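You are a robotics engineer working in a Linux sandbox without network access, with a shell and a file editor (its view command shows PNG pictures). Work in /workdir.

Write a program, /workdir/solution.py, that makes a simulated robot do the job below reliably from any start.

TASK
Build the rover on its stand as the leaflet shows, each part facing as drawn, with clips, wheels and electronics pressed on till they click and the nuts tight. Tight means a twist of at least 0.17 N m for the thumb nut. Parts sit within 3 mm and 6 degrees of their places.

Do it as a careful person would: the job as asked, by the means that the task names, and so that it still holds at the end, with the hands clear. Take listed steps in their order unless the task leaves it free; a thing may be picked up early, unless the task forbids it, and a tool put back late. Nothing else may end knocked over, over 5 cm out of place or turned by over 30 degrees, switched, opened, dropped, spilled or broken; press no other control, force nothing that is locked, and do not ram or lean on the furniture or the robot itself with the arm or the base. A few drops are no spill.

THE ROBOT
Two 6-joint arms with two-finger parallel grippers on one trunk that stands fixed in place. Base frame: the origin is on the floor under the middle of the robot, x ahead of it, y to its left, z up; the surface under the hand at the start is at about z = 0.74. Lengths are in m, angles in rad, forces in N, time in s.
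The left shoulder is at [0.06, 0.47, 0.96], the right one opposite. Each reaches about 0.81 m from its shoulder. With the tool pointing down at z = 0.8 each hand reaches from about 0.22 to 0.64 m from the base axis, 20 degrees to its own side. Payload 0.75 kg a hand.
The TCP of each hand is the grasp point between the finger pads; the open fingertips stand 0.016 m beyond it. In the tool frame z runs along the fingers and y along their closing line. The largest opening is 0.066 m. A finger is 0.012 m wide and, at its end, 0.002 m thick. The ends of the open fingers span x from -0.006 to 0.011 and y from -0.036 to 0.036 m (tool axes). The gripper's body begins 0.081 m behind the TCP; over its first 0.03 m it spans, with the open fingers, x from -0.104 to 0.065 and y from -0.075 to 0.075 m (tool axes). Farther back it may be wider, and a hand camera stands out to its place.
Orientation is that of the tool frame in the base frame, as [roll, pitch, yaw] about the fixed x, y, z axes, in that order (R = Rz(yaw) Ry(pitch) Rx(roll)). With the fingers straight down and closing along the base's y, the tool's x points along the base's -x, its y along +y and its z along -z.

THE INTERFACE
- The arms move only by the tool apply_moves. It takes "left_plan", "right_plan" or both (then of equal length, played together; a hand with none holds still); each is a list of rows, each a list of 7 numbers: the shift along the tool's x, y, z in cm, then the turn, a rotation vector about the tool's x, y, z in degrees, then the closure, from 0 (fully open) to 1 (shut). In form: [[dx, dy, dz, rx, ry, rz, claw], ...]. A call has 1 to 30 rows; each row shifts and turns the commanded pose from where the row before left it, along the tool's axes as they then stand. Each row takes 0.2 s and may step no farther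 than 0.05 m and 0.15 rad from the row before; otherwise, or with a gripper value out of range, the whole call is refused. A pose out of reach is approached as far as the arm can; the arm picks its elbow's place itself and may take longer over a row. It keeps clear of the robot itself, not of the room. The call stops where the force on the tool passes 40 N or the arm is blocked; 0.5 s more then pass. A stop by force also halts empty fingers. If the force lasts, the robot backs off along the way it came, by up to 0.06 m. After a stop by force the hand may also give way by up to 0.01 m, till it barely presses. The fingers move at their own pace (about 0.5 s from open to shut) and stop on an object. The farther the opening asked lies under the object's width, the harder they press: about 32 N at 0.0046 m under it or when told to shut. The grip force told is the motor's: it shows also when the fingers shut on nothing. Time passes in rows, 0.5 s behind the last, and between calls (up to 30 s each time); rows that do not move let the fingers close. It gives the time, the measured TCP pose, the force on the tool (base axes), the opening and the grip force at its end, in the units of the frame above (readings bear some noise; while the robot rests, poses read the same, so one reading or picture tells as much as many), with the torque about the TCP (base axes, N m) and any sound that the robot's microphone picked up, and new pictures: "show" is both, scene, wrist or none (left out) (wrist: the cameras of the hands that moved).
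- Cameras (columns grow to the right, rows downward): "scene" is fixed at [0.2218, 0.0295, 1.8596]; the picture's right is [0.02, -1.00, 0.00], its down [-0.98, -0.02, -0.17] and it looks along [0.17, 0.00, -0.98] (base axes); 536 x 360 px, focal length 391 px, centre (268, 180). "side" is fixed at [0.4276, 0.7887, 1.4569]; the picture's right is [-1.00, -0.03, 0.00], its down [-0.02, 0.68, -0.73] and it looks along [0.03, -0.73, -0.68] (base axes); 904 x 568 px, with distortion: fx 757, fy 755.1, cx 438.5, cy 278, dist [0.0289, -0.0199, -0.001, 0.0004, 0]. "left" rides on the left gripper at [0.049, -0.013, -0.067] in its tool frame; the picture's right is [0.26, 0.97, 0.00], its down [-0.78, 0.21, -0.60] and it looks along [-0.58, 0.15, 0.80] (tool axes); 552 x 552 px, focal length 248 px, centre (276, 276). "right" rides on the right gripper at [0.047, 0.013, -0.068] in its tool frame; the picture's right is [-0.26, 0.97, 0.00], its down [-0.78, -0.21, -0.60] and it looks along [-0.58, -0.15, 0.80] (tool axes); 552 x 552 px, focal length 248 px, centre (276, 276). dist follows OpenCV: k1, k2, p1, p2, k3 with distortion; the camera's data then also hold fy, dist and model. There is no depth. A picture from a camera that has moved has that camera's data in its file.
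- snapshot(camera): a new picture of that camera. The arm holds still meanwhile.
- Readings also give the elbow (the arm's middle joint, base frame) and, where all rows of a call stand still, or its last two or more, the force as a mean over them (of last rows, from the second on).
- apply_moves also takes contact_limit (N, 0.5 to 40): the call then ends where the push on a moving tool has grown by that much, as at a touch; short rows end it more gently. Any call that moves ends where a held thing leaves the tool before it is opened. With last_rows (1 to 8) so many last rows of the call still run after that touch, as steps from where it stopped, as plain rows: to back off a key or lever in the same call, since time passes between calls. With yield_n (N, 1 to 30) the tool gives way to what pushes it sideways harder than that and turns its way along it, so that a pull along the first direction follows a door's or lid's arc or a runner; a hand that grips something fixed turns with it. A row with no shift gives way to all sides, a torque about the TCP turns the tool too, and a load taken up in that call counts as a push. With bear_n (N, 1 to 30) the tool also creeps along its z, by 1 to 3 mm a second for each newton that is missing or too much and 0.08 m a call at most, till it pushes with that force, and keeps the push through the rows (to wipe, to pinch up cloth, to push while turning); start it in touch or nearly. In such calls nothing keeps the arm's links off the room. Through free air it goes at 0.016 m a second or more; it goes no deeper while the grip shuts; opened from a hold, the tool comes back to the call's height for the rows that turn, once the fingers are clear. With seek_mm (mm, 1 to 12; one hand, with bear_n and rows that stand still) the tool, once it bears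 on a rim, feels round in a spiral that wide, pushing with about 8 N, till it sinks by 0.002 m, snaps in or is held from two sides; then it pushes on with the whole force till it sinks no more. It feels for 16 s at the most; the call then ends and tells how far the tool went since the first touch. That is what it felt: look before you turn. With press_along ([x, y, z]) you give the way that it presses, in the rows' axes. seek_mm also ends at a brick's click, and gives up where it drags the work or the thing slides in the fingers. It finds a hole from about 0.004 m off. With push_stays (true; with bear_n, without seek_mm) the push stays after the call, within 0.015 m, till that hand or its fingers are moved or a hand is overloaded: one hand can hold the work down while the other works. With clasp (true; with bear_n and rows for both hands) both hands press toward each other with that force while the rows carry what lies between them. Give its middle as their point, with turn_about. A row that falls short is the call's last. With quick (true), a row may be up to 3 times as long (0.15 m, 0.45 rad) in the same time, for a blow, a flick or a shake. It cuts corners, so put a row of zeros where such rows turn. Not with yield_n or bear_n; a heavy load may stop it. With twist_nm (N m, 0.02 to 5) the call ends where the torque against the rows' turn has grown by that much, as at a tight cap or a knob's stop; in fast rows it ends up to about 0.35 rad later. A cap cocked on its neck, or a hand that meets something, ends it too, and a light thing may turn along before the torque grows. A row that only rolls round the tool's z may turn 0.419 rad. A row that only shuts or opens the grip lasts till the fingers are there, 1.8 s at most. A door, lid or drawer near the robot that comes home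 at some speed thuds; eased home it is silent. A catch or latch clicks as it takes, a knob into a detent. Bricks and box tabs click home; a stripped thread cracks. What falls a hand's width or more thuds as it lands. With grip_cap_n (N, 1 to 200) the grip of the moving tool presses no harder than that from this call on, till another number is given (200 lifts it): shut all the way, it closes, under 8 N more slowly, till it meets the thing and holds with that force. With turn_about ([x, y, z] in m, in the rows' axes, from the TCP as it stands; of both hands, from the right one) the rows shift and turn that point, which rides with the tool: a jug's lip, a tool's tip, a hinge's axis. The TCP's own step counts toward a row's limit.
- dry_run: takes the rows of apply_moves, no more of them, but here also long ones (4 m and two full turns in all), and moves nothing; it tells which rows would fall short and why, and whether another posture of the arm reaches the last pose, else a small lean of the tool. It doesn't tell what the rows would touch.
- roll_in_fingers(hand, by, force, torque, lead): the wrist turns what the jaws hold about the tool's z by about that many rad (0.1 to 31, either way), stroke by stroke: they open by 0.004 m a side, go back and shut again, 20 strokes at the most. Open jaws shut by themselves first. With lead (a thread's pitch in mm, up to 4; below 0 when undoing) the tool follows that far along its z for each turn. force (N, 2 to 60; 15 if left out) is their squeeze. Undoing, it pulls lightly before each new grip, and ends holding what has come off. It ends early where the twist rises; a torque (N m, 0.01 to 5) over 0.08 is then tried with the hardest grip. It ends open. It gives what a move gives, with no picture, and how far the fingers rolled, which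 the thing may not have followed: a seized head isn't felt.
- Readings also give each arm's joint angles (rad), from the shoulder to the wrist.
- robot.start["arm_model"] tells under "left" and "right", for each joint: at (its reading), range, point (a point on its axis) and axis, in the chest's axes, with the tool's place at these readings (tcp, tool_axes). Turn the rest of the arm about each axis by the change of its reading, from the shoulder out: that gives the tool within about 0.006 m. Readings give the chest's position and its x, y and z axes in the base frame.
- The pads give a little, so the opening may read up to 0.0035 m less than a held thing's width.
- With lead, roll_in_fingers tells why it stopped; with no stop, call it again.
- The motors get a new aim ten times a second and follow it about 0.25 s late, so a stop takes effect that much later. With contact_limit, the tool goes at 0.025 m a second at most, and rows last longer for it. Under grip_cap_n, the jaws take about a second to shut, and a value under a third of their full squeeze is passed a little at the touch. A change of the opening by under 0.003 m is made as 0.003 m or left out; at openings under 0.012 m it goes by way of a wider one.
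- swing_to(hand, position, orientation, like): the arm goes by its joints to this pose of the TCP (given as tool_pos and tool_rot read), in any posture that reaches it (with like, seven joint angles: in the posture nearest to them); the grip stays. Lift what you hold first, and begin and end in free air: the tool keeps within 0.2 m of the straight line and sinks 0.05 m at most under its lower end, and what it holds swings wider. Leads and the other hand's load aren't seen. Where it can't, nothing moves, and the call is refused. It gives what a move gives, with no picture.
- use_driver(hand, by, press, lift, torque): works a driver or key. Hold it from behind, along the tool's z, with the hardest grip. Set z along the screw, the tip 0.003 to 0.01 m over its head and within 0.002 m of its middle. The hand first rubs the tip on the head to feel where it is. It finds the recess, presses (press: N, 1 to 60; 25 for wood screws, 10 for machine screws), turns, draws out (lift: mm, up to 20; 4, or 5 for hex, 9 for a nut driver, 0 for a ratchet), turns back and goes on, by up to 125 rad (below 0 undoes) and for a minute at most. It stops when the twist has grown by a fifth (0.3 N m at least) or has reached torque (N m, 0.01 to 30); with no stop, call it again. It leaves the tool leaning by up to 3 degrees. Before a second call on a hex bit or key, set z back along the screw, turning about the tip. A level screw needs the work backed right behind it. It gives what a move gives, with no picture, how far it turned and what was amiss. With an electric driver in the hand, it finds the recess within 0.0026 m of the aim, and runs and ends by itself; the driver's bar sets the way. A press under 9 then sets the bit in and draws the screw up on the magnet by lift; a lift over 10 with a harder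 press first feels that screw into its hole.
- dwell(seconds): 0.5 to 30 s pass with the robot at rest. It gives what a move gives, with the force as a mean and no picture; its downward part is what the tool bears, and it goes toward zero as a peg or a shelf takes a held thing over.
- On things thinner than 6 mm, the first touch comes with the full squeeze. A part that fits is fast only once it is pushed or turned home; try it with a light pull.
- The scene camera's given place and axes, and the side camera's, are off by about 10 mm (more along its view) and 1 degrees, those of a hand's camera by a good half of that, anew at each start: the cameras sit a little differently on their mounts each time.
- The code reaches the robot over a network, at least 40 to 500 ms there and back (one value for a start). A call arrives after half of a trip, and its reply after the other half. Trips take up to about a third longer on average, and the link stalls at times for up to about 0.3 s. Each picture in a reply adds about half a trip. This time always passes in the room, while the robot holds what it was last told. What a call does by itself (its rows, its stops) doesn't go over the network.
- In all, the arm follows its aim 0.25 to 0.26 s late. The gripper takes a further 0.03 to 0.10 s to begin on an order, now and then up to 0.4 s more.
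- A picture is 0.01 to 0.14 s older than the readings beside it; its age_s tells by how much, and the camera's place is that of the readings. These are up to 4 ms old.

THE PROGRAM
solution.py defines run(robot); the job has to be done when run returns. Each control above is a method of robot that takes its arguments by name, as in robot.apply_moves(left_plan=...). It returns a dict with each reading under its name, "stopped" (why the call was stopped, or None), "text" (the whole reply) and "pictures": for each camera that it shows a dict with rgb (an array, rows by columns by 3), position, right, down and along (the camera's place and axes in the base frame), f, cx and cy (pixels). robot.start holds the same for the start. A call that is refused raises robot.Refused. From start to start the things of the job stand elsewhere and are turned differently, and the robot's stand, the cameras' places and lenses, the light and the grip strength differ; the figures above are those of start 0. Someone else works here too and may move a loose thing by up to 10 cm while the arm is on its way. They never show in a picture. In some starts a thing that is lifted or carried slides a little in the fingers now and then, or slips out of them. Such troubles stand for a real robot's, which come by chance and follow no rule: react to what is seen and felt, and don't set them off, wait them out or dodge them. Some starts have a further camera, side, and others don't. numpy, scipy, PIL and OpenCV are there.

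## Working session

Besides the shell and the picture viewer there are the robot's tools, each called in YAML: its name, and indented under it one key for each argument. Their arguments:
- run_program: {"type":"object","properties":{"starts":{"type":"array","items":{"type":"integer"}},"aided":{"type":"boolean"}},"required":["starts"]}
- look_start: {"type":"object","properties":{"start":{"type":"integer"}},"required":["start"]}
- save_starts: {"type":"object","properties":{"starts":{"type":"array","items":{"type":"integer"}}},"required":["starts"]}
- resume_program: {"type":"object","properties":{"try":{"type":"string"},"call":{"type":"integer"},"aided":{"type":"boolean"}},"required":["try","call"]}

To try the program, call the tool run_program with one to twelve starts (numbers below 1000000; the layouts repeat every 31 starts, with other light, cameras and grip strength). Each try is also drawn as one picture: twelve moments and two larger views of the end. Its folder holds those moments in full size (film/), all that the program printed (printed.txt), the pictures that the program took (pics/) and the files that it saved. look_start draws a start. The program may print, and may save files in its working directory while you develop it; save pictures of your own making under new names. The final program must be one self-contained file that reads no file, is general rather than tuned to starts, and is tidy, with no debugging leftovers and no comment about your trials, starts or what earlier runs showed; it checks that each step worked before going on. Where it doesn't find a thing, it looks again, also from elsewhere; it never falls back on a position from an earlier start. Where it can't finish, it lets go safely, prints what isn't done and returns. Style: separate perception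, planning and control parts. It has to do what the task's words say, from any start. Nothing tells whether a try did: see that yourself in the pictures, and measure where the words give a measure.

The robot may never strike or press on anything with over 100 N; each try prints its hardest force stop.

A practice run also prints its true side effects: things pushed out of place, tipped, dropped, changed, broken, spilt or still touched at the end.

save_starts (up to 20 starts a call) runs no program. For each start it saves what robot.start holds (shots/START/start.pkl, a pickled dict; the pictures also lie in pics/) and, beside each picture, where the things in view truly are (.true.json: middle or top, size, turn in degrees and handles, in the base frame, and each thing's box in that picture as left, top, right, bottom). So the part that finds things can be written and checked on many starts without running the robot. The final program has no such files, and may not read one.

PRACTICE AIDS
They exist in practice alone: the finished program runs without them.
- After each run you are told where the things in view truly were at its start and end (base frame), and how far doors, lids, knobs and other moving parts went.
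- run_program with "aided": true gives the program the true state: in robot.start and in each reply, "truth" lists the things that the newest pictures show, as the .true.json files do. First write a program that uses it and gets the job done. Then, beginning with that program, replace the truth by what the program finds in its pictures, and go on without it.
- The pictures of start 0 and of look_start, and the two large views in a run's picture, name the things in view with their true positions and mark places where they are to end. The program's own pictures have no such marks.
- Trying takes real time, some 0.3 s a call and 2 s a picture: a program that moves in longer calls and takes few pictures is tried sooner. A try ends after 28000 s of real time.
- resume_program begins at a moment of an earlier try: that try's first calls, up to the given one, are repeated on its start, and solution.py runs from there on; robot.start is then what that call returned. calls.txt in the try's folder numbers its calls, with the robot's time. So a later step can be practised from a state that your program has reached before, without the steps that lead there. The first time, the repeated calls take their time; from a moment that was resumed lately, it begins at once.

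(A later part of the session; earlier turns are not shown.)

```bash
cd /workdir && cat src/d_map.py
```

```text
# ======================================================================================
# Perception: the map of the table, and the arms' calibration against it
# ======================================================================================

def soften(information, covariance):
    """Information that is left when a further error is added."""
    return np.linalg.solve(np.eye(6) + information @ covariance, information)


class Calibration:
    """What parts one arm's readings from the truth: joint offsets, bending under weight and the camera's mount."""

    SPREAD = np.r_[np.array([1.2, 1.2, 1.2, 2, 2, 3.5]) * DEG, 1e-6, 0.0015, 0.003, 0.01, 0.015, 1e-6,
                   [7] * 3, [0.7 * DEG] * 3]
    LOCAL_SPREAD = np.array([1.2, 1.2, 1.5, 3, 3, 4]) / 1000

    def __init__(self, chain, mount):
        self.chain, self.first_mount = chain, mount
        self.values, self.prior = np.zeros(18), np.diag(self.SPREAD ** -2)
        self.local, self.local_doubt, self.locality = np.zeros(6), np.diag(self.LOCAL_SPREAD ** 2), np.zeros(6)

    def nearness(self, q):
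        """How much the local offsets, which come from the last pictures, still say about a posture."""
        return np.exp(-(((q - self.locality) / [0.5, 0.5, 0.5, 1.2, 1.0, 2.0]) ** 2).sum(-1, keepdims=True))

    def error(self, q, local=True):
        return self.values[:6] + self.values[6:12] * self.chain.links(q)[2] + local * self.nearness(q) * self.local

    def true(self, reading):
        return reading + self.error(reading)

    def reading(self, q):
        return q - self.error(q - self.values[:6])

    def mount(self):
        return twist(self.values[12:], FINGERTIP) @ self.first_mount

    def camera(self, reading):
        return self.chain.tool(self.true(reading)) @ self.mount()

    def slopes(self, readings, points):
        """How points that ride with the camera move and turn with each value."""
        origins, axes, torque, T = self.chain.links(readings + self.error(readings, local=False))
        joints = carried_along(points[:, None], origins, axes)
        tool_axes, tip = T[:, :3, :3].transpose(0, 2, 1), T[:, :3, :3] @ FINGERTIP + T[:, :3, 3]
        shifts = np.concatenate([tool_axes, 0 * tool_axes], -1)
        slopes = [joints, joints * torque[..., None], shifts, carried_along(points[:, None], tip[:, None], tool_axes)]
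        return T @ self.mount(), np.concatenate(slopes, 1).transpose(0, 2, 1)

    def localise(self, reading, terms):
        """Updates the local offsets by the slopes, weights and misses of one picture's sightings."""
        kept = 0.93 * self.nearness(reading)
        information = np.linalg.inv(kept ** 2 * self.local_doubt + (1 - kept ** 2) * np.diag(self.LOCAL_SPREAD ** 2))
        pull = information @ (kept * self.local)
        for slope, weights, miss in terms:
            information, pull = information + slope.T @ weights @ slope, pull + slope.T @ weights @ miss
        self.local_doubt, self.locality = np.linalg.inv(information), reading
        self.local = self.local_doubt @ pull

    def find_fingers(self, pictures):
        """Takes the camera's mount from where the open fingers show, against the background of several pictures."""
        view = copy.copy(pictures[0])
        view.levels, view.hidden = np.mean([p.levels for p in pictures], 0).astype(np.uint16), 0 * view.hidden
        fingers, fits = Thing(finger_shape(OPENING), np.eye(4)), []
        for depth in (-12, -6, 0, 6, 12):
            view.T = self.first_mount
            for _, T in match_poses(view, fingers.shape, [pose(view.T[:3, 2] * depth)], 20, level=False):
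                view.T = inv(T) @ self.first_mount
                fit = Fit([(view, fingers)], [Tie(view, 7, 0.6 * DEG)]).run(8)
                fits.append((fit.quality(fingers)[0], view.T, fit.information))
        quality, self.first_mount, information = max(fits, key=lambda entry: entry[0])
        note("fingers", round(quality, 2), self.first_mount[:3, 3])  #D
        L = lever(self.first_mount[:3, 3] - FINGERTIP)
        self.prior[12:, 12:] = soften(L.T @ information @ L, np.diag(np.repeat([0.3, 0.4 * DEG], 3) ** 2))


class WristPicture(Picture):
    """A picture from a hand's camera, with the fingers left out."""

    def __init__(self, data, calibration, reading, opening, holding):
        super().__init__(data)
        self.calibration, self.reading, self.opening, self.holding = calibration, reading, opening, holding
        self.screen()

    def place(self):
        self.T = self.calibration.camera(self.reading)

    def screen(self):
        self.place()
        tool = inv(self.calibration.mount())
        joints = self.calibration.chain.links(self.calibration.true(self.reading))[0][1:4]
        limbs = [Thing(limb_shape(), pose(a, turn_onto(EZ, b - a))) for a, b in zip(joints, joints[1:])]
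        self.hidden = self.cover([Thing(finger_root_shape(self.opening), self.T @ tool), *limbs], 10)
        if self.holding:
            self.riders = [Thing(finger_shape(self.opening, 0.7), tool)]
        else:
            self.hidden |= self.cover([Thing(finger_shape(self.opening, 0.7), self.T @ tool)], 2)


class Part(Thing):
    """A thing of a known kind. seat: where it sits on the rover; levels: poses that tell its height and lean there."""

    def __init__(self, kind, T, seat=None, levels=None):
        super().__init__(kind.shape, T)
        self.kind, self.body, self.seat, self.levels = kind, kind.body, seat, levels
        self.absences, self.fast, self.checked, self.turned = 0, False, False, 0.0

    def middle(self):
        return apply(self.T, self.shape.centre)

    def loose(self):
        return self.kind in KIT and self.seat is None

    def solid(self):
        return Thing(self.body, self.T, self)


class Load(Part):
    """A part in a hand. Its poses are in the tool's frame; the anchor is where it was when last it moved there."""

    def __init__(self, kind, T, grip, width):
        """grip: the tool's pose in the part's frame with the pinched faces flat between the fingers."""
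        super().__init__(kind, T)
        self.anchor, self.pinch, self.across, self.width = self.T, apply(grip, PAD), grip[:3, 1], width
        self.refused = False

    def settle(self, picture, others):
        """Takes its pose from a picture in which the fingers have just shut on it where it lay."""
        tool = picture.T @ inv(picture.calibration.mount())
        centred = pose((0, -apply(self.T, self.pinch)[1], 0)) @ self.T
        results = []
        for T in (centred, spin(self.squaring(), PAD) @ centred):
            thing = Thing(self.shape, tool @ T)
            ties = [Tie(thing, (1.5, 1.5, 0.4), np.array([1, 1, 4]) * DEG, at=pose(apply(tool, PAD)))]
            results.append((Fit([(picture, thing)], ties, others).run(8, 500).quality(thing)[0], inv(tool) @ thing.T))
        quality, T = max(results, key=lambda entry: entry[0])
        note("settle", round(quality, 2), gap(self.T, T) * [1, 1, 1, 57, 57, 57], "pinch at", apply(T, self.pinch))  #D
        self.T = self.anchor = T

    def squaring(self):
        """The turn by which the fingers bring the pinched faces flat against themselves."""
        return rotvec(turn_onto(self.T[:3, :3] @ self.across, EY))

    def follow(self, picture, others):
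        """Takes its pose from a picture, allowing for a slip. Returns how well the picture bears it out."""
        tool = picture.T @ inv(picture.calibration.mount())

        def fit(T, shift, turn, reach):
            thing = Thing(self.shape, tool @ T)
            ties = [Tie(thing, shift, np.array(turn) * DEG, at=tool @ pose(PAD))]
            return Fit([(picture, thing)], ties, others).run(reach, 500).outlines[0]

        firm, slipped = fit(self.anchor, 0.3, 0.4, 3), fit(self.anchor, (3, 0.5, 3), (1.5, 8, 1.5), 10)
        if max(firm.quality(), slipped.quality()) < 0.4:
            tries = [pose(shift) @ spin(angle * DEG * EY, PAD) @ self.anchor
                     for angle in (-24, -12, 0, 12, 24) for shift in (0 * EZ, 5 * EZ)]
            slipped = max([slipped] + [fit(T, (4, 0.5, 4), (2, 8, 2), 12) for T in tries], key=Outline.quality)
        outline = slipped if slipped.outdoes(firm) else firm
        self.T = inv(tool) @ outline.thing.T
        if outline is slipped:
            note("SLIP", gap(self.anchor, self.T) * [1, 1, 1, 57, 57, 57], round(firm.quality(), 2), round(outline.quality(), 2), round(firm.support().sum()), round(outline.support().sum()))  #D
            self.anchor = self.T
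        note("load", self.kind.name, round(outline.quality(), 2), gap(self.anchor, self.T) * [1, 1, 1, 57, 57, 57], "free", gap(self.anchor, inv(tool) @ slipped.thing.T) * [1, 1, 1, 57, 57, 57], round(slipped.quality(), 2))  #D
        picture.riders.append(Thing(self.body, inv(picture.calibration.mount()) @ self.T))
        return outline.quality()


class Sighting:
    """Where one picture shows a part, relative to the camera."""

    def __init__(self, outline, part):
        picture = outline.picture
        self.calibration, self.reading, self.part = picture.calibration, picture.reading, part
        self.seen, information = outline.evidence()
        ray = inv(self.seen)[:3, 3] - part.shape.centre
        extent = np.ptp(picture.project(outline.points()), axis=0).mean() + 1
        floor = np.diag(np.repeat([0.2 + 0.001 * norm(ray), 0.2 * DEG + 0.3 / extent], 3) ** 2)
        floor[:3, :3] += np.outer(ray, ray) * (0.5 / extent + 0.01 * (part.kind is WHEEL)) ** 2
        if part.kind.axle is not None:
            floor[3:, 3:] += 1e4 * np.outer(part.kind.axle, part.kind.axle)
        self.information = soften(information, floor)

    def repeated_by(self, picture, within=0.15):
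        return picture.calibration is self.calibration and np.abs(picture.reading - self.reading).max() < within


class World:
    """What stands where, as far as the pictures have told."""

    def __init__(self, calibrations):
        self.calibrations, self.sightings = calibrations, []
        self.parts, self.clutter, self.table = [], [Thing(trunk_shape(), np.eye(4))], np.zeros((0, 3))
        self.around_deck, self.disturbed = [], set()

    def of(self, kind):
        return [part for part in self.parts if part.kind is kind]

    def add(self, part):
        """Enters a part that was found. The table reaches at least that far; a cradle under it will stay, but none is in it."""
        self.parts.append(part)
        self.clutter[1:] = [cradle for cradle in self.clutter[1:] if clearance(cradle, part.solid()) > -4]
        self.table = np.vstack([self.table, part.middle()])
        footing = pose((*part.T[:2, 3], TABLE_Z), rot(np.arctan2(part.T[1, 0], part.T[0, 0]) * EZ))
        if part.kind.cradle and abs(part.T[2, 3] - part.kind.perches[0][2, 3]) < 2.5:
            self.clutter.append(Thing(part.kind.cradle, footing))
        if part.kind is DECK and not self.around_deck:
            self.around_deck.append(Thing(Shape([(slab(100, 130, 60, (0, 15)), "wood")], 8), footing))

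    def unsafe(self):
        """Where nothing should be put down: around the rover, and where the deck's rest may lie hidden."""
        return [Thing(rover_shadow(True), self.of(STAND)[0].T)] + self.around_deck * (not self.of(DECK_REST))

    def remove(self, part):
        self.parts.remove(part)
        self.disturbed.add(part.kind)

    def moved(self, part, T):
        """Gives a part a new pose; its earlier sightings stay with the old one."""
        ghost = copy.copy(part)
        for sighting in self.sightings:
            sighting.part = ghost if sighting.part is part else sighting.part
        part.T, part.absences = T, 0

    def obstacles(self, without=None, clutter=True):
        return [part.solid() for part in self.parts if part is not without] + self.clutter * clutter

    def register(self, picture, reach=4, parts=None, slack=1.0):
        """Sets a picture's camera by the known parts in it, and notes where it shows them. Returns their qualities."""
        parts = [part for part in (self.parts if parts is None else parts)
                 if picture.share_seen(part) > 0.15 and norm(part.middle() - picture.T[:3, 3]) < 12 * part.shape.radius + 200]
        stand_ins = [Thing(part.shape, part.T) for part in parts]
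        ties = [Tie(picture, 2 * slack, 0.4 * DEG * slack)] + [Tie(thing, slack, slack * DEG) for thing in stand_ins]
        others = [part for part in self.parts if part not in parts]
        fit = Fit([(picture, thing) for thing in stand_ins], ties, others).run(reach, 400)
        qualities = {}
        for part, outline in zip(parts, fit.outlines):
            if outline.weight.sum() > 6:
                qualities[part] = outline.quality()
                if qualities[part] > 0.4:
                    self.sightings = [s for s in self.sightings if not (s.part is part and s.repeated_by(picture))]
                    self.sightings.append(Sighting(outline, part))
                    part.absences = 0
                elif qualities[part] < 0.2 and outline.weight.sum() > 15:
                    part.absences += 1
        return qualities

    def observe(self, picture, focus, thorough):
        """Corrects the arm's pose by a picture, going mainly by one part; if thorough, also the whole map."""
        qualities = self.register(picture)
        if thorough:
            self.adjust(1)
        sightings = [sighting for sighting in self.sightings if sighting.reading is picture.reading]
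        if qualities.get(focus, 0) <= 0.4:
            sightings += [sighting for sighting in self.sightings if sighting.part is focus and sighting.repeated_by(picture, 0.25)]
        doubt = np.diag(np.repeat([0.5, 0.5 * DEG], 3) ** 2)
        picture.calibration.localise(picture.reading, [
            (-slope[:, :6], weights if part is focus else soften(weights, doubt), miss)
            for part, slope, weights, miss in self.terms(sightings, 6.0)])
        picture.place()
        note("observe", " ".join(f"{'*' * (s.part is focus)}{s.part.kind.name[:5]}:{qualities.get(s.part, 0):.2f}({s.miss[0]:.1f},{s.miss[1]:.1f},{s.miss[2]:.1f})" for s in sightings), "low", [(p.kind.name[:5], round(q, 2)) for p, q in qualities.items() if q <= 0.4], "local", picture.calibration.local * 1000)  #D
        return qualities

    def tipped(self, picture):
        """Whether a picture shows the chassis tipped over an edge of the stand."""
        chassis, outlines = self.of(CHASSIS)[0], []
        others = [part for part in self.parts if part is not chassis]
        for T in [np.eye(4)] + [spin(angle * DEG * axis, edge) for edge, axis in STAND_EDGES for angle in (4, 8, 13)]:
            trial = Thing(chassis.shape, chassis.T @ T)
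            outlines += Fit([(picture, trial)], [Tie(trial, 1.5, 2 * DEG)], others).run(5, 400).outlines
        best = max(outlines, key=lambda outline: outline.support().sum())
        note("tipped", round(angle_between(best.thing.T[:3, 2], chassis.T[:3, 2]) / DEG, 1), round(best.quality(), 2))  #D
        return best.quality() > 0.3 and angle_between(best.thing.T[:3, 2], chassis.T[:3, 2]) > 1.8 * DEG

    def adjust(self, rounds=3):
        """Finds the calibrations and the parts' poses that agree best with all sightings."""
        parts = list(dict.fromkeys(sighting.part for sighting in self.sightings))
        first = 18 * len(self.calibrations)
        slots = {part: first + 6 * k + np.arange(6) for k, part in enumerate(parts)}
        for turn in range(rounds):
            leniency = 4.0 * 3 ** (rounds - 1 - turn)
            information, pull = np.zeros((first + 6 * len(parts),) * 2), np.zeros(first + 6 * len(parts))
            for number, calibration in enumerate(self.calibrations):
                own = 18 * number + np.arange(18)
                information[np.ix_(own, own)] += calibration.prior
                pull[own] -= calibration.prior @ calibration.values
                sightings = [sighting for sighting in self.sightings if sighting.calibration is calibration]
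                for part, slope, weights, miss in self.terms(sightings, leniency):
                    index = np.r_[own, slots[part]]
                    information[np.ix_(index, index)] += slope.T @ weights @ slope
                    pull[index] -= slope.T @ weights @ miss
            for part, index in slots.items():
                weights, miss = self.lying(part, leniency)
                information[index, index] += weights + np.repeat([30.0, 0.3], 3) ** -2
                pull[index] += weights * miss
            change = np.linalg.solve(information, pull)
            for number, calibration in enumerate(self.calibrations):
                calibration.values = calibration.values + change[18 * number:18 * number + 18]
            for part, index in slots.items():
                part.T = twist(change[index], part.T[:3, 3]) @ part.T
                if part.kind.grounded(part.T)[2, 3] > part.T[2, 3] + 1:
                    part.T = part.kind.settled(part.T)

    @staticmethod
    def terms(sightings, leniency):
        """For each of some sightings by one arm: its part, and the slope, weights and size of its miss."""
        if not sightings:
            return
        cameras, slopes = sightings[0].calibration.slopes(np.array([s.reading for s in sightings]),
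                                                          np.array([s.part.T[:3, 3] for s in sightings]))
        for sighting, camera, slope in zip(sightings, cameras, slopes):
            seen = camera @ sighting.seen
            T = sighting.part.T if sighting.part.kind.axle is None else sighting.part.kind.nearest(sighting.part.T, seen)
            axes = np.kron(np.eye(2), seen[:3, :3])
            miss, weights = gap(seen, T), axes @ sighting.information @ axes.T
            sighting.miss, sighting.chi = miss, miss @ weights @ miss  #D
            yield sighting.part, np.c_[-slope, np.eye(6)], weights / (1 + miss @ weights @ miss / leniency ** 2), miss

    @staticmethod
    def lying(part, leniency):
        """Weights and misses of a part's height and lean, if it seems to lie flat."""
        miss = gap(part.T, part.kind.settled(part.T, part.levels))
        weights = np.array([0, 0, 0.3 ** -2, (0.2 * DEG) ** -2, (0.2 * DEG) ** -2, 0])
        if part.kind not in (STAND, LEAFLET):
            weights = weights / (1 + weights @ miss ** 2 / (1.5 * leniency) ** 2) ** 2
        return weights, miss
```

```bash
cd /workdir && cat src/b_models.py
```

```text
# ======================================================================================
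# Models of the kit. The rover's frame: x across, y to the rear, z up from the chassis plate.
# ======================================================================================

SIDES = (-1, 1)
POSTS = [(43, 73.5), (-43, 73.5), (38, -71.5), (-38, -71.5)]
STAND_HEIGHT, PLATE, LEAFLET_LEAN = 40.0, 4.0, 30 * DEG
STAND_EDGES = [((27, 0, -PLATE), EY), ((-27, 0, -PLATE), -EY), ((0, -45.5, -PLATE), EX)]
THREAD_LEAD, THREAD_TURN = 0.8 / (2 * np.pi), 37.0
SEATED_TWIST, TIGHT_TWIST = 0.15, 0.25
CARRY_ONLY = 1.5


def mark(radius, z, at=(0, 0)):
    """The mouth of a hole in a level face."""
    return rod(radius, (z, z + 0.05), at, sides=12), "hole"


def stand_pieces():
    top = STAND_HEIGHT
    pieces = [(box((-27, 27), (-45.5, 74.5), (0, top)), "wood"), (box((-45, 45), (-35.5, 64.5), (0, 3.5)), "white")]
    pieces += [(lathe([(r, top), (r, top + 10.7), (r - 1.4, top + 13)], (0, y), sides=12), "metal")
               for r, y in ((2.4, 2.5), (3.9, 62.5))]
    return pieces + [mark(3.1, 3.5, (37 * k, y)) for k in SIDES for y in (-25.5, 54.5)]


def chassis_pieces():
    pieces = [(slab(52.5, 83.5, 9, (-PLATE, 0)), "blue"), mark(2.3, 0, (0, 2.5)), mark(3.95, 0, (0, 62.5)),
              (rod(8, (-21, -PLATE), (0, -68)), "other")]
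    for at in POSTS:
        pieces += [(rod(2.4, (0, 45.6), at, sides=12), "blue"),
                   (lathe([(2.47, 45.6), (2.47, 60.7), (1.5, 62.2)], at, sides=12), "metal")]
    for k in SIDES:
        walls = [((35.7, 38.4), (-60, -15), 8.8), ((22.1, 35.7), (-60, -57.2), 8.8), ((22.1, 35.7), (-17.8, -15), 8.8),
                 ((28.9, 49.1), (-12, -9.2), 7.8), ((28.9, 49.1), (61.2, 64), 7.8)]
        walls += [(x, y, height) for x, height in (((26.1, 28.9), 10.7), ((49.1, 52), 6.8)) for y in ((-12, 13.8), (31.2, 64))]
        pieces += [(box(k * np.array(x), y, (0, height)), "blue") for x, y, height in walls]
    return pieces


def deck_pieces():
    pieces = [(slab(52.5, 83.5, 9, (-PLATE, 0)), "white"), (box((-22, 22), (-13.5, -3.5), (18, 27.6)), "black"),
              (rod(9, (0, 8.4), (0, -37.5)), "black"), mark(4.26, 8.4, (0, -37.5)),
              (box((-10.9, 10.9), (-74.4, -64.4), (0, 9.8)), "black"),
              (box((-6.2, 6.2), (-70.7, -68.1), (9.8, 9.85)), "hole")]
    pieces += [mark(2.9, 0, at) for at in POSTS]
    for k in SIDES:
        pieces += [(box((14 * k, 22 * k), (-13.5, -3.5), (0, 18)), "black")]
        for y in (16.5, 72.5):
            pieces += [(rod(3.5, (0, 4.8), (21 * k, y), sides=12), "metal"),
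                       (lathe([(1.5, 4.8), (1.5, 9.4), (0.75, 10.9)], (21 * k, y), sides=8), "metal")]
    return pieces


def battery_pieces():
    return [(slab(35, 19, 4.3, (0, 20.4)), "green"), (box((-25, 25), (-13, 13), (20.4, 20.6)), "white")]


def motor_pieces():
    return [(box((-9.6, 9.6), (-12.8, 34.5), (-11, 11)), "yellow"), (rod(10.1, (-31.2, -12.8), axis="y"), "metal"),
            (rod(10.1, (-35, -31.2), axis="y"), "black"),
            (lathe([(2.56, 9.6), (2.56, 26), (1.6, 27.1)], (23.6, 0), "x", 12), "white")]


def clip_pieces():
    depth = (-7.6, 7.6)
    legs = [(np.vstack([box((9.9 * k, 13.3 * k), depth, (-15.2, 4.4)), box((11.1 * k, 13.3 * k), depth, (-17.6,))]), "red")
            for k in SIDES]
    return legs + [(box((-13.3, 13.3), depth, (4.4, 8.4)), "red"), (box((-6, 6), depth, (8.4, 18)), "red")]


def wheel_pieces():
    """The axle lies along x; the spoked side faces +x."""
    return [(lathe([(30.35, -12.9), (32.5, -9.3), (32.5, 9.3), (30.35, 12.9)], axis="x", sides=32), "black"),
            (rod(24.3, (-13, 13), axis="x", sides=24), "yellow"), (rod(3, (-13.05, -13), axis="x"), "hole")]


def spacer_pieces():
    return [(rod(6, (-21, 21)), "metal"), mark(3.2, 21), mark(3.2, -21.05)]


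def nut_pieces():
    return [(rod(12, (4, 13), sides=24), "brass"), (rod(7, (0, 4)), "brass"), mark(2.75, 13), mark(2.75, -0.05)]


def board_pieces():
    pieces = [(slab(26.7, 34, 3.3, (0, 1.6)), "green"), (box((-7.1, 7.1), (19.9, 34), (1.6, 12)), "white"),
              (box((-6.9, 6.9), (-8.9, 4.9), (1.6, 2.8)), "hole")]
    for k in SIDES:
        pieces += [(box((21.5 * k, 26.6 * k), (-22, 22), (1.6, 10.1)), "black")]
        pieces += [mark(1.9, 1.6, (21 * k, y)) for y in (-28, 28)]
    return pieces


def sensor_pieces():
    blade = np.vstack([box((-6, 6), (-1.1, 1.1), (0, -6.5)), box((-5.3, 5.3), (-0.4, 0.4), (-8,))])
    pieces = [(box((-22.5, 22.5), (-0.8, 0.6), (5, 26)), "blue"), (box((-14, 14), (0.6, 1.9), (10, 21)), "black"),
              (box((-8, 8), (-2.1, 2.1), (0, 5)), "black"), (blade, "brass")]
    return pieces + [(rod(8, (-13, -0.8), (12.8 * k, 15.5), "y"), "metal") for k in SIDES]


def beacon_pieces():
    return [(rod(10.75, (0, 9)), "black"), (lathe([(10.35, 9), (10.35, 21), (8.2, 26)]), "orange"),
            (lathe([(2.6, -8), (3.7, -7), (3.7, 0)], sides=12), "black")]


def leaflet_pieces():
    sheet = box((0, 1.5), (-210, 210), (0, 297)) @ rot(LEAFLET_LEAN * EY).T
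    return [(sheet, "white")]


def peg_plate_pieces():
    pegs = [(rod(2, (8, 20), (25 * i, 28 * j), sides=8), "wood") for i in SIDES for j in SIDES]
    return pegs + [(box((-40, 40), (-45, 45), (0, 8)), "wood")]


def deck_rest_pieces():
    bars = [(box((-45, 45), (38 * k, 50 * k), (0, 12)), "wood") for k in SIDES]
    return bars + [(box((-6, 6), (-38, 38), (0, 4.5)), "wood")]


def socket_block_pieces():
    boxes = [((-45, -11), (-17, 17), (0, 12)), ((-11, 11), (-17, 17), (0, 6)), ((11, 45), (-17, 17), (0, 12)),
             ((11, 45), (-14, -7.5), (12, 18.5))]
    return [(box(*spans), "wood") for spans in boxes]


class Kind:
    """A sort of part: its shape, the ways it can lie and the places where it can be pinched.

    clues: material, least and most area and height over the table of patches that give it away.
    downs: own directions that point down when it lies on the table; tumbles: more of them, for after a fall.
    pinches: middle, closing direction, width and cost of each pair of faces that the fingers can take;
        those that cost CARRY_ONLY or more are no good for putting it into a seat.
    axle: its axis, if it is round; halves: axes about which half a turn changes nothing.
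    perches: heights of its origin at which it may be found upright on a holder; cradle: the box of the first one.
    leans: by the number of a way to lie, a turn (own axes) with which it may be let go and still sinks into it.
    """

    def __init__(self, name, pieces, clues=(), downs=(-EZ,), pinches=(), axle=None, halves=(), perches=(), cradle=None,
                 leans=(), tumbles=()):
        self.name, self.clues, self.pinches, self.axle, self.leans = name, clues, pinches, axle, dict(leans)
        self.shape, self.body = Shape(pieces, 2.0), Shape([piece for piece in pieces if piece[1] != "hole"], 4.0)
        self.flips = [np.eye(4)] + [spin(np.pi * axis) for axis in halves]
        spins = [np.eye(4)] if axle is None else [spin(k * 15 * DEG * axle) for k in range(24)]
        self.symmetries = np.array([flip @ turn for flip in self.flips for turn in spins])
        self.rests = [self.resting(unit(down)) for down in [*downs, *tumbles]]
        self.usual_rests = self.rests[:len(downs)]
        self.perches = [pose((0, 0, TABLE_Z + height)) for height in perches]
        self.cradle = cradle and Shape([(box(*cradle), "wood")], 8)

    def resting(self, down):
        """The pose, over the base's origin, in which it lies on the table on its face in this direction."""
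        planes = ConvexHull(self.body.corners).equations
        centre = self.body.centre if self.axle is None else self.axle * (self.axle @ self.body.centre)
        face = planes[np.argmax(planes[:, :3] @ down / -(planes[:, :3] @ centre + planes[:, 3]))]
        R = turn_onto(face[:3], -EZ)
        return pose([*-(R @ centre)[:2], TABLE_Z - face[3]], R)

    def grounded(self, T):
        """A pose raised or lowered till it just touches the table."""
        return pose((0, 0, TABLE_Z - apply(T, self.body.corners)[:, 2].min())) @ T

    def headings(self, T, count):
        """A level pose turned to so many headings, or to one if that makes no difference."""
        upright = self.axle is not None and abs(T[2, :3] @ self.axle) > 0.9
        return [spin(2 * np.pi * k / count * EZ) @ T for k in range(1 if upright else count)]

    def stances(self, tumbled=False):
        """The poses, over the base's origin, in which it is usually found; or the odd and propped ones after a fall."""
        count, levels = int(np.clip(self.shape.radius * 0.7, 18, 60)), self.perches[:1] + self.usual_rests
        if tumbled:
            props = [spin(min(0.48, 22 / self.shape.radius) * k * axis, TABLE_Z * EZ) for k in SIDES for axis in (EX, EY)]
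            levels = self.rests[len(self.usual_rests):] + [self.grounded(prop @ rest) for prop in props for rest in self.rests[:3]]
        return [T for level in levels for T in self.headings(level, count)]

    def nearest(self, T, wanted):
        """Of all poses that look just like T, the one turned most like another."""
        poses = [T @ flip for flip in self.flips]
        if self.axle is not None:
            poses = [pose(P[:3, 3], turn_onto(wanted[:3, :3] @ self.axle, P[:3, :3] @ self.axle) @ wanted[:3, :3])
                     for P in poses]
        return max(poses, key=lambda P: (P[:3, :3] * wanted[:3, :3]).sum())

    def settled(self, T, levels=None):
        """The pose nearest to T in which it lies on the table or a holder, or as in one of the given poses."""
        options = []
        for rest, flip in itertools.product(levels or self.rests + self.perches, self.flips):
            up = (rest @ flip)[2, :3]
            if self.axle is not None:
                lengthwise = up @ self.axle
                across = unit(T[2, :3] - self.axle * (T[2, :3] @ self.axle) + 1e-9 * EY)
                up = lengthwise * self.axle + np.sqrt(max(0.0, 1 - lengthwise ** 2)) * across
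            options.append((norm([rest[2, 3] - T[2, 3], *100 * (up - T[2, :3])]), rest[2, 3], up))
        _, height, up = min(options, key=lambda option: option[0])
        return pose([*T[:2, 3], height], turn_onto(T[:3, :3] @ up, EZ) @ T[:3, :3])


STAND = Kind("stand", stand_pieces())
LEAFLET = Kind("leaflet", leaflet_pieces(), downs=[], perches=[0])
PEG_PLATE = Kind("peg plate", peg_plate_pieces(), [("wood", 2500, 12000, 8)], halves=[EZ])
DECK_REST = Kind("deck rest", deck_rest_pieces(), [("wood", 1200, 6000, 10)], halves=[EZ])
SOCKET_BLOCK = Kind("socket block", socket_block_pieces(), [("wood", 1200, 6000, 10)])
CHASSIS = Kind("chassis", chassis_pieces(), [("blue", 4000, 35000, 25)], perches=[23.7], cradle=((-45, 45), (-55, 75), (0, 18)),
               pinches=[((0, 2, 5), EX, 57.6, 0), ((0, 2, 6.6), EX, 57.6, 0.5)])
DECK = Kind("upper deck", deck_pieces(), [("black", 200, 3000, 25)], perches=[16], cradle=((-45, 45), (-55, 55), (0, 11)),
            pinches=[((0, -8.5, 22), EY, 10, 0.3), ((0, -8.5, 19), EX, 44, 0)])
BATTERY = Kind("battery", battery_pieces(), [("green", 300, 5500, 15)], halves=[EZ], tumbles=[EZ, EY, EX],
               pinches=[((0, 0, 11), EY, 38, 0), ((0, 0, 10.3), EZ, 20.6, 2)]
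               + [((x, 0, 15), EY, 38, 0.03 * abs(x)) for x in (-20, -10, 10, 20)])
MOTOR = Kind("motor", motor_pieces(), [("yellow", 400, 4000, 14)], [-EZ, EZ, -EX],
             [((0, -4, z), EX, 19.2, 0) for z in (-3, 3)] + [((0, -4, 0), EZ, 22, 0.2)], tumbles=[EY])
CLIP = Kind("clip", clip_pieces(), [("red", 120, 2000, 9)], [EY, -EZ, EX], halves=[EZ],
            pinches=[((0, 0, 3), EX, 26.6, 0), ((0, 0, 14), EX, 12, 0.4), ((0, 0, 11), EY, 15.2, 0.2)]
            + [((0, 2 * k, 11.2), EZ, 13.6, 1.5) for k in SIDES])
WHEEL = Kind("wheel", wheel_pieces(), [("black", 650, 8500, 38), ("yellow", 1200, 2800, 28)], tumbles=[EX, -EX],
             pinches=[((0, 0, 20), EX, 26, 0), ((0, 0, 26), EX, 26, 0.2), ((0, 0, -7), EY, 63, 2)],
             axle=EX, perches=[36], cradle=((-21, 21), (-30, 30), (0, 11)))
SPACER = Kind("spacer", spacer_pieces(), [("hole", 3, 70, 42), ("hole", 3, 70, 50), ("metal", 200, 1000, 7)], [-EZ, EX],
              [((0, 0, 12), EX, 12, 0), ((0, 0, 17), EX, 12, 0.5), ((0, 0, 0), EX, 12, 0.3), ((0, 2.4, 11), EX, 12, 0.6)],
              axle=EZ, halves=[EX], perches=[29, 24.7])
NUT = Kind("thumb nut", nut_pieces(), [("hole", 3, 60, 13), ("brass", 100, 1150, 9)], [-EZ, EZ],
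           [((0, 0, 8.5), EX, 24, 0), ((0, 0, 10.3), EX, 24, 0.6), ((0, 0, 4.6), EX, 24, 1.5)], axle=EZ, tumbles=[EX])
BOARD = Kind("board", board_pieces(), [("green", 500, 7000, 3)], tumbles=[EZ, EY],
             pinches=[((0, 0, 7), EX, 53.3, 0), ((0, 0, 8.6), EX, 53.3, 0.3), ((0, 27, 8), EX, 14.2, 2), ((0, 0, 2), EX, 53.3, 2)]
             + [((0, 14 * k, 8.3), EX, 53.3, 0.7) for k in SIDES] + [((24 * k, 0, 7.5), EY, 44, 2.5) for k in SIDES])
SENSOR = Kind("sensor", sensor_pieces(), [("blue", 100, 3000, 12)], [-EY, EY, (0, -0.4, 1)],
              [((0, -6, 15.5), EX, 41.6, 0), ((0, -2.5, 15.5), EX, 45, 0.3)]
              + [((17 * k, -2, 15.5), EZ, 21, 2) for k in SIDES], leans={1: -25 * DEG * EX})
BEACON = Kind("beacon", beacon_pieces(), [("orange", 110, 1500, 12)], [EX, EZ], [((0, 0, 11), EX, 20.8, 0)], axle=EZ)
SPOT = Kind("spot", [(rod(1, (-1, 1)), "other")], pinches=[((0, 0, 0), EX, width, width / 50) for width in (25, 38, 55)], axle=EZ)

WHEEL_AND_MOTOR = tuple(((-11.5, 0, z), (np.cos(slant), 0, -np.sin(slant)), 55, cost)
                        for z, slant, cost in ((3, 0, 0), (5, 0, 0.3), (8, 0, 1), (8, 8 * DEG, 1.4)))
HOLDERS = [PEG_PLATE, SOCKET_BLOCK, DECK_REST]
KIT = {CHASSIS: 1, DECK: 1, WHEEL: 2, BATTERY: 1, MOTOR: 2, BOARD: 1, CLIP: 2, BEACON: 1, SENSOR: 1, NUT: 4, SPACER: 4}


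class Seat:
    """A part's place on the rover.

    host: the kind that carries it; T: its pose in the host's frame; way: the direction in which it goes on.
    depth: how far it goes from the first touch; rim: the same from the last edge that can hold it up.
    tips: its points that touch first.
    fix: how it is made fast: "drop", "click", "squeeze" or "screw"; slack: how far short it may be before that.
    lean: the sideways share of a push that keeps the rover from tipping over the stand's edge.
    """

    def __init__(self, kind, host, T, depth, tips, fix="drop", slack=2.5, way=-EZ, lean=0, rim=None):
        self.kind, self.host, self.T, self.depth, self.way, self.lean = kind, host, T, depth, way, lean
        self.tips, self.fix, self.slack, self.rim = np.array(tips, float), fix, slack, rim or depth


def assembly_steps():
    """The leaflet's steps, each a list of seats."""
    return [
        [Seat(CHASSIS, STAND, pose((0, 0, STAND_HEIGHT + PLATE)), 13, [(0, 2.5, -PLATE), (0, 62.5, -PLATE)])],
        [Seat(BATTERY, CHASSIS, pose((0, -37.5, 0)), 8.8, box((-33, 33), (-17, 17), (0,)))],
        [Seat(MOTOR, CHASSIS, pose((39.05 * k, 26, 11), rot((k - 1) * np.pi / 2 * EY)), 10.7,
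              [(0, -35, -11 * k), (0, 34.5, -11 * k)], rim=7.8) for k in SIDES],
        [Seat(CLIP, CHASSIS, pose((39.05 * k, 22.45, 17.6)), 22, box((-11, 11), (0,), (-17.6,)), "click", 4,
              lean=-0.3 * k * EX) for k in SIDES],
        [Seat(WHEEL, CHASSIS, pose((67.3 * k, 49.6, 11), rot((k - 1) * np.pi / 2 * EZ)), 11.9, [(-13, 0, 0)],
              "squeeze", 5, -k * EX) for k in SIDES],
        [Seat(SPACER, CHASSIS, pose((*at, 21)), 62.2, [(0, 0, -21)], slack=20) for at in POSTS],
        [Seat(DECK, CHASSIS, pose((0, 0, 46)), 20.2, [(*at, -PLATE) for at in POSTS])],
        [Seat(NUT, CHASSIS, pose((*at, 46)), 16.2, [(0, 0, 0)], "screw", 6) for at in POSTS],
        [Seat(BOARD, DECK, pose((0, 44.5, 4.8)), 6.1, box((-21, 21), (-28, 28), (0,)), "click", 4)],
        [Seat(BEACON, DECK, pose((0, -37.5, 8.4)), 8, [(0, 0, -8)], "click", 5.5)],
        [Seat(SENSOR, DECK, pose((0, -69.4, 9.8)), 8, box((-6, 6), (0,), (-8,)), "click", 4.5, lean=0.42 * EY)]]


def rover_shadow(wheels):
    """The space under and around the rover, in the stand's frame, with or without that of its wheels."""
    boxes = [box((-53, 53), (-84, 84), (0, 110))] + [box((-100, 100), (15, 84), (0, 90))] * wheels
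    return Shape([(corners, "other") for corners in boxes], 8)
```

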